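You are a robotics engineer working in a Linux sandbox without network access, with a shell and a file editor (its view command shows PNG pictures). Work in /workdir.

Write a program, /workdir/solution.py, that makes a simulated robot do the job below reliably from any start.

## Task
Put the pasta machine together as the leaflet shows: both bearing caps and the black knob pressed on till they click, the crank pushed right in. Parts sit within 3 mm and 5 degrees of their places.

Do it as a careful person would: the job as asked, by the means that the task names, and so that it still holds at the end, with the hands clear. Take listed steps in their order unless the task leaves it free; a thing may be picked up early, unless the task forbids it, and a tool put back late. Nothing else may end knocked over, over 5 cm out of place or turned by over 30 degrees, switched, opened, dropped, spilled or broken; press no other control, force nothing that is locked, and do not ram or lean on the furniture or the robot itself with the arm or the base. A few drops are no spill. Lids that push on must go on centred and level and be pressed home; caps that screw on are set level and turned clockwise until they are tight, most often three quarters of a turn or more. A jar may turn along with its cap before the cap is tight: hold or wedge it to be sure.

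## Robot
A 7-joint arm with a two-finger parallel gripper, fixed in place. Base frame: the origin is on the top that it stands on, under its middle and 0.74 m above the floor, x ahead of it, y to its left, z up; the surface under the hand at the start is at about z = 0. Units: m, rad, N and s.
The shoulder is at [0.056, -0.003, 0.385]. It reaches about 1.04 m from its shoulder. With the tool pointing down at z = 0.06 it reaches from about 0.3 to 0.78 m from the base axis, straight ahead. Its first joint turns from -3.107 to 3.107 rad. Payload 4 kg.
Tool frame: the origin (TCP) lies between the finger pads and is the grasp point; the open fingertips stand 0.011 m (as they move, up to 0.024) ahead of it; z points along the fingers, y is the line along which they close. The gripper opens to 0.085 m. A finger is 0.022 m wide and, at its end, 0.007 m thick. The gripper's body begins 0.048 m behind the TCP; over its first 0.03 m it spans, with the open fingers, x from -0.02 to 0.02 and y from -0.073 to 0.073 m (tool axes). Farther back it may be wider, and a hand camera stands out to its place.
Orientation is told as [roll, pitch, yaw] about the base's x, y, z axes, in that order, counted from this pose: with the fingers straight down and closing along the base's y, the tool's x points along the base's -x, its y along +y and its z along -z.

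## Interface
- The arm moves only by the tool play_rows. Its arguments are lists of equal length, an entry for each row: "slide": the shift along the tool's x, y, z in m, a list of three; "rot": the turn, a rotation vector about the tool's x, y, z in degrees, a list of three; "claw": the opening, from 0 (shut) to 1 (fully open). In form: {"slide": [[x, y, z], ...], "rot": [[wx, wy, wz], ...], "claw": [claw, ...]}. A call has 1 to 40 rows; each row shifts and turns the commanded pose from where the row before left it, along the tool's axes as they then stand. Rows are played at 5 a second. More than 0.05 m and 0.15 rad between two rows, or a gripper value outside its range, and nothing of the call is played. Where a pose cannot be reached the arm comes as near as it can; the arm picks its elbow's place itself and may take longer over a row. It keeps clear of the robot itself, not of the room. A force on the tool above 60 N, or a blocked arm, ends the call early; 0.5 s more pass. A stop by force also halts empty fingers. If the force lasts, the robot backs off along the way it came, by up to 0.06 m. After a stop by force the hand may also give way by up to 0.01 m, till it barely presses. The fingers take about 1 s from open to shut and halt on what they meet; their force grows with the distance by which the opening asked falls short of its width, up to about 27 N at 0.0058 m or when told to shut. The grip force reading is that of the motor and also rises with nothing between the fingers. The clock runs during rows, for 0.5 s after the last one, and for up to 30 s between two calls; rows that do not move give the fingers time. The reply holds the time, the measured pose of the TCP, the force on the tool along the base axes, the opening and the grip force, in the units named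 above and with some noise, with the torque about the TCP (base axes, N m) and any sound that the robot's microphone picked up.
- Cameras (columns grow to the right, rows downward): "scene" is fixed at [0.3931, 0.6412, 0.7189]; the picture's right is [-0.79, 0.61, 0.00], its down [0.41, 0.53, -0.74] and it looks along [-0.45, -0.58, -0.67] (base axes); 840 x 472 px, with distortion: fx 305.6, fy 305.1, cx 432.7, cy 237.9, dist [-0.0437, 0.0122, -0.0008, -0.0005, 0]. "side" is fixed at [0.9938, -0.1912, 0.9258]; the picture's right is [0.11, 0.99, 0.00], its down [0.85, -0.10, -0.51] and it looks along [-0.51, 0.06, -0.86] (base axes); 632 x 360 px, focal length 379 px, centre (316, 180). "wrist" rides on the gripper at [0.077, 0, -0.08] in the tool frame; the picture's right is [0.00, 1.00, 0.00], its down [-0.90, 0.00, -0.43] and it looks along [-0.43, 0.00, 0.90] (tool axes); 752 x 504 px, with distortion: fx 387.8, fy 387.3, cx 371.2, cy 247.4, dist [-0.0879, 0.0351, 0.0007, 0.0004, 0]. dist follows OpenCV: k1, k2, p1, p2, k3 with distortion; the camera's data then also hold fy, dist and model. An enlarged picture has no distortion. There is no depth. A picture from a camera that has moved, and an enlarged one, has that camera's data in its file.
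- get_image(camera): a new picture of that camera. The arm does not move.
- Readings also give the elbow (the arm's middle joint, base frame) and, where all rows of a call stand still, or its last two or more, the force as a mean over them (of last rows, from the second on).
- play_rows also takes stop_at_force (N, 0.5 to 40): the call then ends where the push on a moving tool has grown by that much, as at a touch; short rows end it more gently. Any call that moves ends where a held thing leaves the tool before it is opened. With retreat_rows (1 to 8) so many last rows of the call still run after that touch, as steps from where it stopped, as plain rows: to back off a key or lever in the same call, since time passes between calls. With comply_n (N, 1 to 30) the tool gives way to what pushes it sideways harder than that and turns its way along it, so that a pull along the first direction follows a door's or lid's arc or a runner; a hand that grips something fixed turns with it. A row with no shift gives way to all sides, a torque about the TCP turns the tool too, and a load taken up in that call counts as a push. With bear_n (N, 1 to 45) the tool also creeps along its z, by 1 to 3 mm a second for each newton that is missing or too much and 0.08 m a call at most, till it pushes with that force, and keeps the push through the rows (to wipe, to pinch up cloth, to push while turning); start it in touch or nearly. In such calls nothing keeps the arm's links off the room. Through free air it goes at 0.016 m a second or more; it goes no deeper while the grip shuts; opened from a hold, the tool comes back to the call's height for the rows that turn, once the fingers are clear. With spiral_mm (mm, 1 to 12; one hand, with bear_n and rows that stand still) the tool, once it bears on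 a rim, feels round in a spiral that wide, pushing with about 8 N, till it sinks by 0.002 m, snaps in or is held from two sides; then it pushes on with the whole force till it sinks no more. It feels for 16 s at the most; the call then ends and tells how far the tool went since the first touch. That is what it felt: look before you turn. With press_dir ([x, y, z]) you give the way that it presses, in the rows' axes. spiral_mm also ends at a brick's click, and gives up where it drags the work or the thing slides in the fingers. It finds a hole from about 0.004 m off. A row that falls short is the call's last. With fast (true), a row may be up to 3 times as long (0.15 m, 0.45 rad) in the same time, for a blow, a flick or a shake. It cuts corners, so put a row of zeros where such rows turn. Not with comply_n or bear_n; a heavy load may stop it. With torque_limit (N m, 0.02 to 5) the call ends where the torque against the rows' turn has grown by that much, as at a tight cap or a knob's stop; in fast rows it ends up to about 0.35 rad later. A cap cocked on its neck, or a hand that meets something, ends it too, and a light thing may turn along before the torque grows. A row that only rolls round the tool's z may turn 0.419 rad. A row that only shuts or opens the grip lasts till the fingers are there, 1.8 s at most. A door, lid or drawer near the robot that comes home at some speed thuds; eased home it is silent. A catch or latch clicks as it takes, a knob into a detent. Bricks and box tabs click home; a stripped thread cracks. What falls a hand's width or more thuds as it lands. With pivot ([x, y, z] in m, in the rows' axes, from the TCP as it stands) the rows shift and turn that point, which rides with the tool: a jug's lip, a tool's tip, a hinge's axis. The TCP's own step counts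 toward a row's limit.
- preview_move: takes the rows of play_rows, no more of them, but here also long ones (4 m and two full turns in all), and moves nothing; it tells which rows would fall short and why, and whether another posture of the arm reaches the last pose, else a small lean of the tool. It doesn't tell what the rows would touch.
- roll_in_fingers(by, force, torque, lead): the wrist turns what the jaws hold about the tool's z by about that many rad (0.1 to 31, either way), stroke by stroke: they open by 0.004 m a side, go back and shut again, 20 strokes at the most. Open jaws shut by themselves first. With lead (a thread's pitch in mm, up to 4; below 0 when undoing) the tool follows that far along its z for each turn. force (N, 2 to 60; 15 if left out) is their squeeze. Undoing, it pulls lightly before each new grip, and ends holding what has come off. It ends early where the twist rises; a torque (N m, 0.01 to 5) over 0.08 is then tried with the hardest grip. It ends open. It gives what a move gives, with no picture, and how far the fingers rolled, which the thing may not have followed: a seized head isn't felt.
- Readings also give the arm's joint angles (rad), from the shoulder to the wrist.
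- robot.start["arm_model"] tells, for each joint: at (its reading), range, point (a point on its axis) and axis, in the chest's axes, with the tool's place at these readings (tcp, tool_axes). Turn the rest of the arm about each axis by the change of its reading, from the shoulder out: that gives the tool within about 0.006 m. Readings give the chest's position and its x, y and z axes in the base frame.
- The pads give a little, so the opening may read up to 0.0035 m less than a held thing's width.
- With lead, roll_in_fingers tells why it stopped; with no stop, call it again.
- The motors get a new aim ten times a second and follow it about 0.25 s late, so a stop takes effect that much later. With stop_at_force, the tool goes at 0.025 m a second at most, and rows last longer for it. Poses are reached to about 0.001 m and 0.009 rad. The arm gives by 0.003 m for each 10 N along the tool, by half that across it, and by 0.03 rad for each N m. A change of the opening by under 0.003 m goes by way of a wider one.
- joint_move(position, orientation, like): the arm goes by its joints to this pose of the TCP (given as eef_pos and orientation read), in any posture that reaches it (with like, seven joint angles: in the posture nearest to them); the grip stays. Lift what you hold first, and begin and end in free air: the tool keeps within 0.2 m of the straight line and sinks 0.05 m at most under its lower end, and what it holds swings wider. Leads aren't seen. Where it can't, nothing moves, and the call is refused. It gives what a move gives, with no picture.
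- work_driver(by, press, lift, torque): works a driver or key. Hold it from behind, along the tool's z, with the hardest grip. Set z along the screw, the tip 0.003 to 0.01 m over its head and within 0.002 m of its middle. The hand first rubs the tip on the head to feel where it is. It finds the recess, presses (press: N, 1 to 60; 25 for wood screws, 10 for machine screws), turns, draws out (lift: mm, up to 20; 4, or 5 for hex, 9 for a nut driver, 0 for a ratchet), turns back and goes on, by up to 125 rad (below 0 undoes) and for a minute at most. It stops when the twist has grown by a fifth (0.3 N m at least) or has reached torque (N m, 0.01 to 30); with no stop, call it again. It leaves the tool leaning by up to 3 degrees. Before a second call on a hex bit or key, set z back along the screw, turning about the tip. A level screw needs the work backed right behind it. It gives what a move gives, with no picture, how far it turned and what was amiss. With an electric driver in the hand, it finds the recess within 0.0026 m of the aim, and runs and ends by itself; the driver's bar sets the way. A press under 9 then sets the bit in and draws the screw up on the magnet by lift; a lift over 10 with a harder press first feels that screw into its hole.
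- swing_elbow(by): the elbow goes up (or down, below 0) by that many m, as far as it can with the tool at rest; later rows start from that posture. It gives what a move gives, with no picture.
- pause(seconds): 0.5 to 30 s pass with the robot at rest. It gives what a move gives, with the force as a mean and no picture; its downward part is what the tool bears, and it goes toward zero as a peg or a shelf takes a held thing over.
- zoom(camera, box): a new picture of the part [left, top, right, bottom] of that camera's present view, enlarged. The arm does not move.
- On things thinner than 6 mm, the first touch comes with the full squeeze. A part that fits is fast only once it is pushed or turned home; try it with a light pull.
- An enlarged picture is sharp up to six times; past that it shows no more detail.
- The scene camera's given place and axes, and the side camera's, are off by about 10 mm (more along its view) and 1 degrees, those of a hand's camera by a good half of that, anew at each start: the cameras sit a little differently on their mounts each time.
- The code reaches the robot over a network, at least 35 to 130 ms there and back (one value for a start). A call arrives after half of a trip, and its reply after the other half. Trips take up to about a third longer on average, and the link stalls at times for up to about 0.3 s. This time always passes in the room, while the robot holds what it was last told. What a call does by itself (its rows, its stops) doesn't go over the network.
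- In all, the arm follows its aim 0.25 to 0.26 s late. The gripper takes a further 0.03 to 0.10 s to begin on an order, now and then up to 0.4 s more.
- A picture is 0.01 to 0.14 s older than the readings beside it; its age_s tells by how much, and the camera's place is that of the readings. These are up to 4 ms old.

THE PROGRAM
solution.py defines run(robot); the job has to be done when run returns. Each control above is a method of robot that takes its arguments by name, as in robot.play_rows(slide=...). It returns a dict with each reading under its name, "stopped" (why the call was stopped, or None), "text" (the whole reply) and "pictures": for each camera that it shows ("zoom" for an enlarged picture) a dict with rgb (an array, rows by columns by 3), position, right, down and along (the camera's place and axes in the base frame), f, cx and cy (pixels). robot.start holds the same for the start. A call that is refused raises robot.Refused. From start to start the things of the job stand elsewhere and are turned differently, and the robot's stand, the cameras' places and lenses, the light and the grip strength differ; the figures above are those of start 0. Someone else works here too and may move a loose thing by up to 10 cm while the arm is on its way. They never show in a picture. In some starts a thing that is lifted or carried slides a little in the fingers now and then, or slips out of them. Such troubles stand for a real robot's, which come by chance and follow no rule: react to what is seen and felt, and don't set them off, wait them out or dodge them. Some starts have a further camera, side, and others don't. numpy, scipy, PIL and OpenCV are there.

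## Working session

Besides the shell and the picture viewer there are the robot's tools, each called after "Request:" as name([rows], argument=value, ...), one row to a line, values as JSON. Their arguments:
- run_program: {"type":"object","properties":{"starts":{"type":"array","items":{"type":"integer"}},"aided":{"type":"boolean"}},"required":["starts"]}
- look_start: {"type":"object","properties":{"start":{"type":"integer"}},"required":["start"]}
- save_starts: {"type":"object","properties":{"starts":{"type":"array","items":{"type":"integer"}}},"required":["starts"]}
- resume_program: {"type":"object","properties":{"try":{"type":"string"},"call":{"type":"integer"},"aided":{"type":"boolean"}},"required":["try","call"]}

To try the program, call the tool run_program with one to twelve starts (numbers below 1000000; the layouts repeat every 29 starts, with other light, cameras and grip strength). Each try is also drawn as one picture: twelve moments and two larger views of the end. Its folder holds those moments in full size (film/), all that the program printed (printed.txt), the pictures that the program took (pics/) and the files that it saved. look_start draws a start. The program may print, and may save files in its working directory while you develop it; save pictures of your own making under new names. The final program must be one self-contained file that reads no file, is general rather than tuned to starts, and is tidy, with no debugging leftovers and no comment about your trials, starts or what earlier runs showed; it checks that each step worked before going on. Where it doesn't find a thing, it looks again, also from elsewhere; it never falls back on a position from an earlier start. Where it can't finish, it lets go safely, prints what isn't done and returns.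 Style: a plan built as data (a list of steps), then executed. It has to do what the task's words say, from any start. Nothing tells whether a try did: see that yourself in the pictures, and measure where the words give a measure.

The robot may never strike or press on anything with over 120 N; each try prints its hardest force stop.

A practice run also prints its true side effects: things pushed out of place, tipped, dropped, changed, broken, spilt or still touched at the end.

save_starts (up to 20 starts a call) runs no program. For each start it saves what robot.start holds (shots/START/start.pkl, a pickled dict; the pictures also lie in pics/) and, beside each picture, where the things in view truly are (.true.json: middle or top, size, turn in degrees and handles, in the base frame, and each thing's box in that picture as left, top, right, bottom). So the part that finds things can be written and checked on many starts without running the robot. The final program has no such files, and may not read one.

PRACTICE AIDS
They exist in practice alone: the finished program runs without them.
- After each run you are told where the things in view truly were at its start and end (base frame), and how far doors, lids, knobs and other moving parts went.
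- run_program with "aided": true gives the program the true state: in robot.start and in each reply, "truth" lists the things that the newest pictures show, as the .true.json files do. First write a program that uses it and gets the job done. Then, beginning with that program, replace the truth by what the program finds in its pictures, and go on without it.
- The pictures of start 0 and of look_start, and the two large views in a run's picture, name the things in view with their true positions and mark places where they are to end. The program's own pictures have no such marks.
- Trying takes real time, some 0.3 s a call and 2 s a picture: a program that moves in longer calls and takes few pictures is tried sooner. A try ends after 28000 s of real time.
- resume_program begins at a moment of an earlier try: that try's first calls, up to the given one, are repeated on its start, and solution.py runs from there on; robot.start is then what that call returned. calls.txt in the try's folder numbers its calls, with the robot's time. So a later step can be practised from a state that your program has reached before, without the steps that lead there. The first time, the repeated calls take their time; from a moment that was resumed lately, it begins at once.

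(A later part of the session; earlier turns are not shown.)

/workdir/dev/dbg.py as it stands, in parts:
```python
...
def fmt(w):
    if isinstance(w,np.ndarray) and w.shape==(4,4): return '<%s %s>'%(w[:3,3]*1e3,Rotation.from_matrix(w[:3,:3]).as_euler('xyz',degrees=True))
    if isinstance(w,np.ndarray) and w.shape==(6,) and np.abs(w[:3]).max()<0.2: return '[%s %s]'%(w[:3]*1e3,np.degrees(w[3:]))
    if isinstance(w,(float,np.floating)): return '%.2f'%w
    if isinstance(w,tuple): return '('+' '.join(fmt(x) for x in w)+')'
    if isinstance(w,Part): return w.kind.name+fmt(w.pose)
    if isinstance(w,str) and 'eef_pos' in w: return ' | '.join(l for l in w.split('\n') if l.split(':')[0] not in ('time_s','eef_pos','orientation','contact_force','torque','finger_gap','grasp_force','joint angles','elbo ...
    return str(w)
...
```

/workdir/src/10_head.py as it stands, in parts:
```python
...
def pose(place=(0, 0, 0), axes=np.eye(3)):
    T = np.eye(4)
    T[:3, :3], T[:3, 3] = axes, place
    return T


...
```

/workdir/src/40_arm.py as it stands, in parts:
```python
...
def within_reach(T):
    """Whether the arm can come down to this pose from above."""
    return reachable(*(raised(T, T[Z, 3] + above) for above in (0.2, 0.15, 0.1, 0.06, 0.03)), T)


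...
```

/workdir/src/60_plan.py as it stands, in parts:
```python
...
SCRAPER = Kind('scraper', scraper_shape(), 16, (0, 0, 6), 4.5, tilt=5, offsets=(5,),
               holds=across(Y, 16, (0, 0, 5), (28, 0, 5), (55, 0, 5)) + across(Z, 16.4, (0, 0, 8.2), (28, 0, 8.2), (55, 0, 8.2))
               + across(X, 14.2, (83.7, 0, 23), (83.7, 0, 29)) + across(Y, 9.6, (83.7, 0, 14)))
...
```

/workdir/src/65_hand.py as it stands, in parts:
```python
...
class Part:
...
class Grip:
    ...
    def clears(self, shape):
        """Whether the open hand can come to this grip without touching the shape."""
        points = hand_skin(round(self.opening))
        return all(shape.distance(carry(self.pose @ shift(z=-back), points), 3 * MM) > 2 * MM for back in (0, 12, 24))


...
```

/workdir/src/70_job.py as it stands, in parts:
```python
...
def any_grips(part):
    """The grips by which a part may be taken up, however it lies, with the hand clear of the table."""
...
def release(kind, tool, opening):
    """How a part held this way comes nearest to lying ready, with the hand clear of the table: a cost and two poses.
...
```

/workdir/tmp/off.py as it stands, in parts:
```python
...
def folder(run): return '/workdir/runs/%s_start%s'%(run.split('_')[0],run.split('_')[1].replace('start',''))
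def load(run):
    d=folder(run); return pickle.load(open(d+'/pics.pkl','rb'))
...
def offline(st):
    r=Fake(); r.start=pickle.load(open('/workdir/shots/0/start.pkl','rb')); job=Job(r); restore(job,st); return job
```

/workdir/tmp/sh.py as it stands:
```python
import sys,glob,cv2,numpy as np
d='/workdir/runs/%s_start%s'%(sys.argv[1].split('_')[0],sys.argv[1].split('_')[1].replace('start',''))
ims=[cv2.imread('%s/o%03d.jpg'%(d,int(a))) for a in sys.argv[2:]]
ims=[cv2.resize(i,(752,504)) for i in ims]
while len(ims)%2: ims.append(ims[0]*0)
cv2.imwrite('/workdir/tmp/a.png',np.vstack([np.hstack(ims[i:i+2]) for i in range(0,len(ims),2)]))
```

```bash
cd /workdir; cat > tmp/lg.sh <<'E'
#!/bin/bash
# lg.sh run_start from to [width]
d=runs/${1%_*}_start${1#*_}
grep -v "s find\|s travel\|s confirm\|s stock\|frame check\|s grip inf" /workdir/$d/log.txt | awk -v a=$2 -v b=$3 '$1>=a && $1<=b' | awk -v all=$ALL '/sighting/{if(!all && !($0~/#/))next} {print}' | sed 's/  */ /g; s/\[ /[/g; s/ \]/]/g' | cut -c1-${4:-230}
E
chmod +x tmp/lg.sh; ALL=1 tmp/lg.sh 030_100 128 175; tmp/lg.sh 030_100 176 370
```

```text
 129 204s forced
 155 253s sighting scraper<[444.49 -171.28 76.44] [-179.84 0.03 134.93]> 290.46 0.59 -7.78 #24 #25
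 155 253s sighting scraper<[447.29 -168.17 77.84] [-142.13 0.06 134.92]> 221.84 0.39 -7.69
 155 253s sighting scraper<[447.28 -168.16 77.98] [-141.88 0.03 134.93]> 212.82 0.38 -7.67
 155 253s sighting scraper<[449.78 -165.12 74.16] [-91.08 -0.09 134.9]> 187.36 0.30 -5.77
 170 305s sighting scraper<[443.95 -170.55 76.14] [179.8 0.05 -45.09]> 391.68 0.57 -7.81 #26 #27
 170 305s sighting scraper<[443.95 -170.55 76.14] [179.76 0.04 -45.09]> 390.12 0.57 -7.81
 170 305s sighting scraper<[444.01 -170.61 76.14] [-179.78 -0.05 134.91]> 384.72 0.56 -7.73
 170 305s sighting scraper<[445.69 -172.3 76.13] [179.68 0.03 -45.08]> 375.36 0.55 -7.70
 170 305s grip 5.30 6.50 <[-6.78 -0. 26.37] [180. 5. 180.]> [0.01 0.92 0. 2.01 -0.22 0.29 -0.58] [-0.44 0.8 0. 1.84 -0.05 0.58 -0.29]
 170 305s righting scraper<[443.95 -170.55 76.14] [179.8 0.05 -45.09]> 1747 36.90 6.02 <[-50.49 0. -20.61] [0. -10. -0.]> 16 0.00 <[-74.9 0. 92.54] [-180. -85. 180.]>
 172 335s look scraper<[442.97 -169.51 76.17] [179.8 0.05 -45.1]> #28 0.68 [[-0.97 1.04 0.03] [0. 0. -0.]]
 177 340s look scraper<[439.96 -166.7 76.27] [179.8 0.06 -45.08]> #29 0.75 [[-3.01 2.81 0.1] [0.01 0.01 0.02]]
 182 346s closed 16.00 34.20 [2.2, 0.7, 2.9] [[-0.06 0.32 0.85] [0.12 -0.02 -0.1]] [-0.42 0.76 0. 1.96 -0.12 0.58 -0.26]
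 183 350s draw out [0.13 0. 0.99] 45 False [-4.8, 1.7, -1.7] -3.76
 184 350s held scraper<[440.75 -166.57 118.5] [179.46 0.89 -45.06]> #30 0.91 [[-0.58 0.24 -0.26] [-0.02 -0.03 -0.07]] 16.00 [-4.8, 1.7, -1.7]
 184 350s grip 5.30 6.50 <[-6.78 -0. 26.37] [180. 5. 180.]> [0.01 0.92 0. 2.01 -0.22 0.29 -0.58] [-0.44 0.8 0. 1.84 -0.05 0.58 -0.29]
 192 370s held scraper<[490.71 -23.99 112.72] [171.8 -84.72 -36.07]> #31 0.89 [[0.03 -0.26 0.13] [0.02 -0.13 0.03]] 16.00 [-0.2, 0.7, -0.2]
 194 373s aside False <[491.45 -24.83 92.59] [170.93 -84.94 -34.99]> <[491.8 -24.4 92.32] [171.96 -84.72 -36.23]> 
 195 374s open 28.00 [0.0, -0.2, 0.5] 
 217 414s sighting scraper<[561.43 -101.46 8.19] [-90.97 -0.02 122.58]> 360.64 0.83 -0.00 #32 #33
 232 466s sighting scraper<[561.54 -101.71 8.08] [-90.27 -0.03 122.57]> 525.34 0.62 -0.00 #34 #35
 232 466s grip 5.30 6.50 <[-6.78 -0. 26.37] [180. 5. 180.]> [0.01 0.92 0. 2.01 -0.22 0.29 -0.58] [-0.44 0.8 0. 1.84 -0.05 0.58 -0.29]
 232 466s righting scraper<[561.54 -101.71 8.08] [-90.27 -0.03 122.57]> 380 12.17 1.54 <[-3.47 -19.7 8.2] [90. 0. 170.]> 16.40 7.06 <[0.84 4.78 13.32] [-39.57 6.41 -2.31]>
 235 499s look scraper<[561.72 -101.8 8.1] [-90.28 -0.04 122.6]> #36 0.75 [[0.19 -0.1 0.01] [0.01 0. 0.02]]
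 240 504s look scraper<[561.6 -101.9 8.12] [-90.29 -0.07 122.59]> #37 0.71 [[-0.12 -0.1 0.02] [0.03 0. -0.01]]
 243 508s closed 16.00 33.80 [-0.3, 0.3, 1.0] [[0.3 -0.53 -0.08] [0.09 0.16 -0.09]] [-0.29 1.06 0.01 1.48 -0.18 0.74 -0.57]
 245 509s held scraper<[562.02 -101.58 18.] [-90.32 0.02 122.53]> #38 0.70 [[0.17 -0.52 -0.] [0.09 0.1 0.05]] 16.00 [-0.6, 0.8, -0.5]
 245 509s grip 5.30 6.50 <[-6.78 -0. 26.37] [180. 5. 180.]> [0.01 0.92 0. 2.01 -0.22 0.29 -0.58] [-0.44 0.8 0. 1.84 -0.05 0.58 -0.29]
 250 521s held scraper<[433.55 25. 33.92] [-39.78 6.26 133.04]> #39 0.66 [[0.03 0.07 0.13] [0.2 -0.1 -0.08]] 16.00 [0.8, 0.2, -0.8]
 252 524s aside False <[433.66 24.55 13.52] [-39.57 6.37 132.81]> <[433.54 25.02 13.92] [-39.78 6.26 132.93]> 
 253 525s open 29.10 [0.4, -1.1, -0.6] 
 273 561s sighting scraper<[426.88 19.49 7.69] [90.28 0.05 -47.64]> 381.02 0.74 -0.42 #40 #41
 292 609s sighting scraper<[427.21 19.55 8.12] [-90.65 -0.12 132.32]> 609.64 0.71 -0.14 #42 #43
 292 609s grip 5.48 6.50 <[-5. -0. 25.5] [180. 0. 180.]> [0.15 0.9 0. 2.16 -0. 0.09 -0.93] [-0.42 0.77 0. 1.94 -0. 0.43 -0.36]
 292 609s righting scraper<[427.21 19.55 8.12] [-90.65 -0.12 132.32]> 376 12.10 1.47 <[-3.47 -19.7 8.2] [90. 0. 170.]> 16.40 6.95 <[0.84 4.78 13.32] [-39.57 6.41 -2.31]>
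 296 639s look scraper<[427.21 19.49 8.08] [-90.66 -0.12 132.31]> #44 0.57 [[0.01 -0.05 -0.05] [0.01 -0. -0.01]]
 301 644s look scraper<[427.34 19.32 8.09] [-90.67 -0.14 132.28]> #45 0.73 [[0.12 -0.17 0.01] [0.02 0. -0.03]]
 304 648s closed 16.00 33.80 [0.3, 0.5, -0.3] [[-0.41 0.24 0.15] [0. 0.05 -0.01]] [-0.1 0.92 -0.03 2.02 -0.32 0.34 -0.44]
 306 649s held scraper<[427.6 18.97 18.41] [-90.75 -0.13 132.31]> #46 0.72 [[0. 0.21 -0.12] [0.07 0.01 -0.04]] 16.00 [-0.3, -0.4, -0.2]
 306 649s grip 5.48 6.50 <[-5. -0. 25.5] [180. 0. 180.]> [0.15 0.9 0. 2.16 -0. 0.09 -0.93] [-0.42 0.77 0. 1.94 -0. 0.43 -0.36]
 312 661s held scraper<[404.08 53.5 34.29] [-39.88 6.35 132.79]> #47 0.68 [[0.12 0.25 0.16] [0.14 -0.07 -0.]] 16.00 [0.2, -0.4, -0.7]
 314 664s aside False <[404.35 53.74 13.69] [-39.57 6.38 132.81]> <[404.31 53.48 13.46] [-39.46 6.41 132.95]> 
 315 665s open 28.70 [0.1, 0.8, 0.6] 
 334 697s sighting scraper<[397.47 46.63 8.16] [-90.29 -0.06 131.04]> 374.70 0.73 4.51 #48 #49
 351 741s sighting scraper<[397.57 46.79 7.93] [90.77 0.13 -49.]> 673.90 0.82 -0.37 #50 #51
 351 741s grip 5.48 6.50 <[5. 0. 25.5] [180. 0. 0.]> [0.15 0.9 0. 2.16 -0. 0.09 -0.93] [-0.42 0.77 0. 1.94 -0. 0.43 -0.36]
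 351 741s righting scraper<[397.57 46.79 7.93] [90.77 0.13 -49.]> 354 12.64 2.59 <[31.47 19.7 8.2] [90. 0. -10.]> 16.40 6.63 <[-0.48 -2.73 10.96] [29.62 -4.98 -1.32]>
 354 769s look scraper<[397.53 46.85 7.96] [90.77 0.15 -48.97]> #52 0.73 [[-0.03 0.06 0.04] [0.02 0.01 0.02]]
 359 774s look scraper<[397.56 46.78 7.99] [90.78 0.18 -49.04]> #53 0.73 [[0.02 -0.06 0.02] [0.02 0.01 -0.06]]
 362 778s closed 16.00 34.00 [0.0, 0.6, 0.3] [[0.01 -0.03 -0.23] [0.11 0.15 -0.11]] [-0.1 0.91 -0.04 2.06 -0.36 0.3 -0.43]
 364 778s held scraper<[397.92 47.2 17.75] [90.72 0.13 -49.04]> #54 0.75 [[0.17 0.08 -0.03] [-0.06 0.05 0.01]] 16.00 [0.4, 0.8, -1.3]
 364 778s grip 5.48 6.50 <[5. 0. 25.5] [180. 0. 0.]> [0.15 0.9 0. 2.16 -0. 0.09 -0.93] [-0.42 0.77 0. 1.94 -0. 0.43 -0.36]
 370 791s held scraper<[405.41 54.81 31.83] [34.48 -5.66 -46.49]> #55 0.72 [[0.09 0.03 0.08] [0.05 0.12 -0.05]] 16.00 [0.3, -0.3, -0.9]
```

```bash
cd /workdir && python3 tmp/sh.py 030_100 26 27 29 39; ALL=1 tmp/lg.sh 030_102 449 477; tmp/lg.sh 030_103 602 705
```

```text
 449 886s forced
 467 925s sighting bearing cap<[850.61 95.5 96.96] [-104.31 74.73 -155.57]> 6.90 0.17 30.00 #77 #78
 467 925s sighting bearing cap<[879.49 80.02 88.94] [89.2 66.01 -133.43]> 6.68 0.35 30.00
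 467 925s sighting bearing cap<[848.1 92.34 93.38] [59.72 -70.42 65.77]> 3.86 0.09 30.00
 467 925s sighting bearing cap<[870.26 54.22 98.6] [110.92 82.01 -118.77]> -5.20 -0.09 30.00
 477 960s sighting bearing cap<[1195.01 399.1 102.96] [-85.76 -78.23 83.06]> 7.38 0.44 30.00 #79 #80
 477 960s sighting bearing cap<[1186.2 386.84 105.88] [-94.13 -77.23 81.21]> 7.28 0.45 30.00
 477 960s sighting bearing cap<[1180.33 376.77 107.8] [134.87 78.14 -109.17]> 6.42 0.37 30.00
 477 960s sighting bearing cap<[1189.43 389.86 104.72] [-90.63 -76.36 76.23]> 6.38 0.41 30.00
 477 960s TROUBLE there is no way to hold it 
 602 1119s forced
 627 1156s sighting noodle attachment<[324.83 -45.26 50.63] [179.56 0.02 25.76]> 561.06 0.69 -0.16 #110 #111
 645 1211s sighting noodle attachment<[325.13 -45.51 50.94] [179.79 0.11 25.69]> 736.40 0.69 5.13 #112 #113
 645 1211s grip 1.51 15.78 <[-4.25 0. 52.85] [180. -15. 0.]> [-0.16 0.96 0. 1.69 -0.23 0.73 2.71] [0.01 0.82 0. 1.88 0.76 0.63 -1.42]
 645 1211s righting noodle attachment<[325.13 -45.51 50.94] [179.79 0.11 25.69]> 932 35.97 4.51 <[-20. 0. 24.26] [0. 0. -0.]> 48 3.05 <[147.39 0. 93.55] [-180. 45. -180.]>
 648 1243s look noodle attachment<[325.06 -45.35 50.8] [179.78 0.09 25.77]> #114 0.81 [[-0.07 0.16 -0.13] [-0. -0.01 0.07]]
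 653 1248s look noodle attachment<[324.81 -45.48 50.65] [179.78 0.05 25.78]> #115 0.65 [[-0.23 -0.13 -0.16] [0.01 -0.04 0.01]]
 656 1254s closed 48.10 28.10 [1.3, -1.1, 0.9] [[0.24 -0.08 0.] [0.05 -0.12 0.07]] [-0.21 0.92 0. 2.48 -0.01 -0.26 0.67]
 658 1255s held noodle attachment<[324.15 -45.58 61.53] [179.7 0.12 25.69]> #116 0.44 [[0.06 0.06 0.1] [-0.14 0.17 -0.03]] 48.10 [-0.6, 0.0, -4.7]
 658 1255s grip 1.51 15.78 <[-4.25 0. 52.85] [180. -15. 0.]> [-0.16 0.96 0. 1.69 -0.23 0.73 2.71] [0.01 0.82 0. 1.88 0.76 0.63 -1.42]
 658 1255s grip 1.51 11.83 <[-4.25 0. 52.85] [180. -15. 0.]> [-0.11 0.92 0. 1.81 -0.27 0.64 2.71] [0.01 0.82 0. 1.88 0.76 0.63 -1.42]
 658 1255s grip 1.51 11.83 <[4.25 -0. 52.85] [180. -15. 180.]> [-0.11 0.92 0. 1.81 -0.27 0.64 2.71] [0.01 0.82 0. 1.88 0.76 0.63 -1.42]
 658 1255s grip 1.51 25.93 <[-4.25 0. 52.85] [180. -15. 0.]> [-0.21 1. 0. 1.55 -0.19 0.82 2.72] [0.01 0.82 0. 1.88 0.76 0.63 -1.42]
 658 1255s grip 1.52 30.00 <[4.25 -0. 52.85] [180. -15. 180.]> [0.02 0.87 0. 2.02 -0.42 0.47 2.74] [0.01 0.82 0. 1.88 0.76 0.63 -1.42]
 658 1255s grip 1.51 30.00 <[-4.25 0. 52.85] [180. -15. 0.]> [-0.05 0.89 0. 1.92 -0.34 0.55 2.72] [0.01 0.82 0. 1.88 0.76 0.63 -1.42]
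 658 1255s grip 1.51 30.00 <[4.25 -0. 52.85] [180. -15. 180.]> [-0.05 0.89 0. 1.92 -0.34 0.55 2.72] [0.01 0.82 0. 1.88 0.76 0.63 -1.42]
 658 1255s grip 2.19 30.00 <[-1.28 0. 51.62] [180. -5. 0.]> [0.18 0.81 0. 2.36 -0.33 -0.12 -0.11] [-0.07 0.86 0. 1.73 0.45 0.76 -1.06]
 658 1255s grip 1.49 30.00 <[4.25 -0. 52.85] [180. -15. 180.]> [-0.12 0.98 0. 1.62 -0.23 0.77 2.66] [0.01 0.82 0. 1.88 0.76 0.63 -1.42]
 658 1255s grip 1.49 30.00 <[-4.25 0. 52.85] [180. -15. 0.]> [-0.12 0.98 0. 1.62 -0.23 0.77 2.66] [0.01 0.82 0. 1.88 0.76 0.63 -1.42]
 658 1255s grip 1.49 30.00 <[4.25 -0. 52.85] [180. -15. 180.]> [-0.06 0.94 0. 1.74 -0.28 0.68 2.66] [0.01 0.82 0. 1.88 0.76 0.63 -1.42]
 658 1255s grip 1.49 30.00 <[-4.25 0. 52.85] [180. -15. 0.]> [-0.06 0.94 0. 1.74 -0.28 0.68 2.66] [0.01 0.82 0. 1.88 0.76 0.63 -1.42]
 658 1255s grip 2.19 30.00 <[1.28 -0. 51.62] [180. -5. 180.]> [0.07 0.82 0. 2.44 0.09 -0.2 0.11] [-0.07 0.86 0. 1.73 0.45 0.76 -1.06]
 658 1255s grip 2.19 30.00 <[-1.28 0. 51.62] [180. -5. 0.]> [0.07 0.82 0. 2.44 0.09 -0.2 0.11] [-0.07 0.86 0. 1.73 0.45 0.76 -1.06]
 658 1255s grip 1.44 30.00 <[1.28 -0. 51.62] [180. -5. 180.]> [-0.79 0.9 0. 1.83 -0. 0.33 0.01] [-0.07 0.86 0. 1.73 0.45 0.76 -1.06]
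 658 1255s grip 1.44 30.00 <[-1.28 0. 51.62] [180. -5. 0.]> [-0.79 0.9 0. 1.83 -0. 0.33 0.01] [-0.07 0.86 0. 1.73 0.45 0.76 -1.06]
 658 1255s grip 1.48 22.35 <[-4.25 0. 52.85] [180. -15. 0.]> [-1. 0.84 0. 2.23 0.97 -0.21 -0.23] [0.01 0.82 0. 1.88 0.76 0.63 -1.42]
 658 1255s grip 2.69 19.41 <[0. 0. 50.74] [180. 0. 0.]> [0.02 0.82 0. 2.42 0. -0.09 0.25] [-0.1 0.88 0. 1.65 0.34 0.85 -0.94]
 658 1255s grip 1.54 30.00 <[4.25 -0. 52.85] [180. -15. 180.]> [0.1 0.85 0. 2.12 -0.55 0.39 2.79] [0.01 0.82 0. 1.88 0.76 0.63 -1.42]
 658 1255s grip 1.73 27.52 <[-2.7 0. 52.32] [180. -10. 0.]> [0.11 0.82 0. 2.36 -0.3 -0.21 -0.07] [-0.03 0.84 0. 1.81 0.59 0.69 -1.22]
 660 1283s open 60.80 [-0.1, 0.0, 0.4] 
 661 1285s TROUBLE there is no place to set it down 
 687 1327s sighting noodle attachment<[324.17 -43.24 50.58] [-179.63 -0.08 -155.73]> 566.40 0.70 -0.25 #117 #118
 705 1384s sighting noodle attachment<[324.33 -43.25 50.76] [-179.83 -0.05 -155.69]> 811.60 0.76 5.04 #119 #120
 705 1384s TROUBLE there is no way to hold it 
```

View /workdir/tmp/a.png

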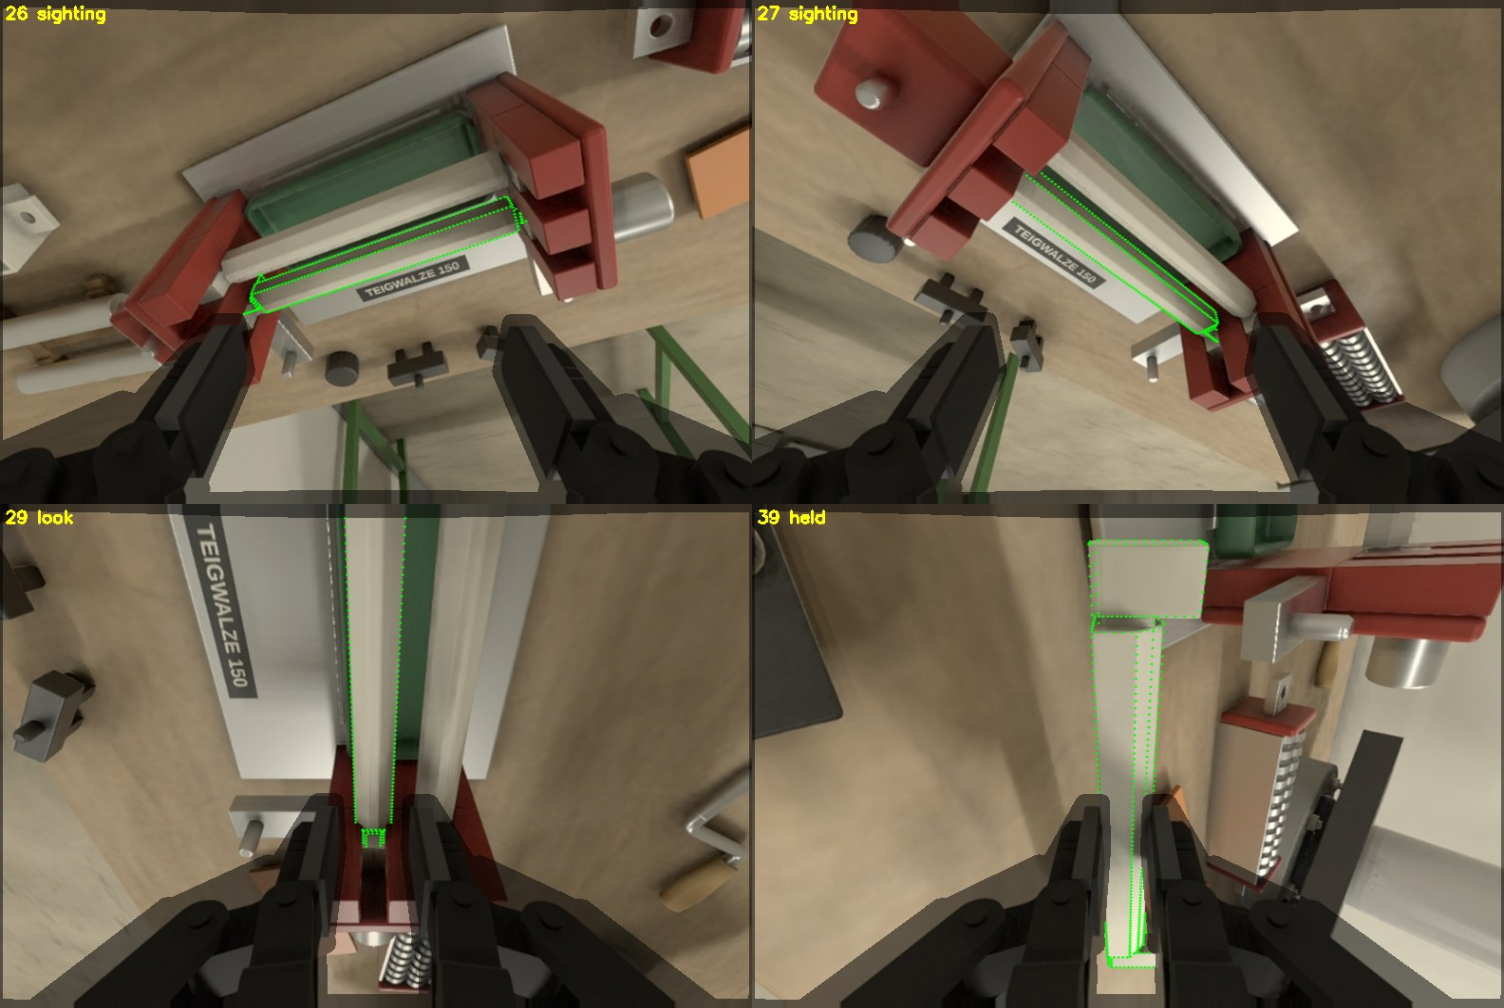

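```bash
cd /workdir && ls runs/030_start100/hunt_* runs/030_start102/hunt_* runs/030_start103/hunt_* | xargs -n1 basename | tr '\n' ' '; tmp/lg.sh 030_102 195 290 | grep "righting\|aside\|sighting"; cat > tmp/t.py <<'E'
from off import *
import time
h=pickle.load(open(folder('030_100')+'/hunt_292.pkl','rb'))
job=offline(h['state']); b=job.bench
part=Part(SCRAPER,h['pose']); b.astray=[]; b.loose.append(part)
opts=[(g.cost+release(part.kind,g.pose,g.opening)[0],g) for g in any_grips(part)]
opts.sort(key=lambda o:o[0])
for w in (16.4,14.2,9.6,16):
    n=0
    for c,g in opts:
        if g.width==w and n<6:
            r=release(part.kind,g.pose,g.opening)
            ok=g.clears(part.kind.shape)
            if ok or n<2: n+=1; print(w,'%.1f %.1f'%(c,g.cost),fmt(g.pose),ok,within_reach(part.pose@g.pose),fmt(r[1]))
E
python3 tmp/t.py
```

```text
hunt_170.pkl hunt_232.pkl hunt_292.pkl hunt_351.pkl hunt_410.pkl hunt_470.pkl hunt_530.pkl hunt_588.pkl hunt_648.pkl hunt_707.pkl hunt_769.pkl hunt_829.pkl hunt_888.pkl hunt_197.pkl hunt_255.pkl hunt_477.pkl hunt_91.pkl hunt_151.pkl hunt_327.pkl hunt_581.pkl hunt_645.pkl hunt_705.pkl hunt_92.pkl  197 430s sighting scraper<[584.98 -168.22 8.05] [-91.33 0.04 -46.01]> 556.44 0.69 -0.23 #24 #25
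 197 430s righting scraper<[584.98 -168.22 8.05] [-91.33 0.04 -46.01]> 346 14.50 4.89 <[-35.87 -21.61 8.2] [90. 0. 160.]> 16.40 4.03 <[1.1 3.02 14.47] [-23.66 8.31 -1.74]>
 218 498s aside False <[405.2 -13.03 14.43] [-23.67 8.28 -136.9]> <[404.81 -12.96 14.24] [-23.63 8.15 -136.58]> 
 238 532s sighting scraper<[410.29 -18.48 8.02] [90.62 -0.09 45.31]> 354.14 0.67 -0.21 #30 #31
 255 581s sighting scraper<[410.26 -18.65 7.8] [90.08 -0.09 45.29]> 566.26 0.74 -0.32 #32 #33
 255 581s righting scraper<[410.26 -18.65 7.8] [90.08 -0.09 45.29]> 380 5.14 3.70 <[83.7 19.92 40.5] [-180. -60. -90.]> 14.20 6.45 <[0. 0. 0.] [0. 0. 0.]>
 279 646s aside True <[475.66 2.39 0.] [0. 0. -15.16]> <[475.6 2.75 -0.12] [0.03 -0. -15.27]> 
16.4 12.1 1.5 <[ -3.47 -19.7    8.2 ] [ 90.   0. 170.]> True True <[ 0.84  4.78 13.32] [-39.57   6.41  -2.31]>
16.4 12.1 1.5 <[ -3.47 -19.7    8.2 ] [ 90.   0. 170.]> True True <[ 0.84  4.78 13.32] [-39.57   6.41  -2.31]>
16.4 12.5 2.5 <[-31.47 -19.7    8.2 ] [ 90.   0. 170.]> True True <[ 0.48  2.73 10.96] [-29.62   4.98  -1.32]>
16.4 12.8 2.6 <[ -3.99 -22.65   8.2 ] [ 90.   0. 170.]> True True <[ 0.65  3.69 11.89] [-34.59   5.72  -1.78]>
16.4 12.8 2.6 <[ -3.99 -22.65   8.2 ] [ 90.   0. 170.]> True True <[ 0.65  3.69 11.89] [-34.59   5.72  -1.78]>
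16.4 12.8 2.2 <[  3.47 -19.7    8.2 ] [  90.    0. -170.]> True False <[-0.84  4.78 13.32] [-39.57  -6.41   2.31]>
14.2 6.4 5.0 <[ 83.7  -19.92  34.5 ] [180. -60.  90.]> False False <[0. 0. 0.] [0. 0. 0.]>
14.2 6.6 5.2 <[ 83.7  -19.92  40.5 ] [180. -60.  90.]> True False <[0. 0. 0.] [0. 0. 0.]>
14.2 7.5 6.5 <[ 83.7  -19.92  39.71] [180.  50. -90.]> True False <[0. 0. 0.] [0. 0. 0.]>
14.2 7.5 6.5 <[-83.7  -19.92  39.71] [-180.   50.  -90.]> True False <[0. 0. 0.] [0. 0. 0.]>
14.2 7.7 6.7 <[ 83.7  -19.92  45.71] [180.  50. -90.]> True False <[0. 0. 0.] [0. 0. 0.]>
14.2 7.7 6.7 <[-83.7  -19.92  45.71] [-180.   50.  -90.]> True False <[0. 0. 0.] [0. 0. 0.]>
```

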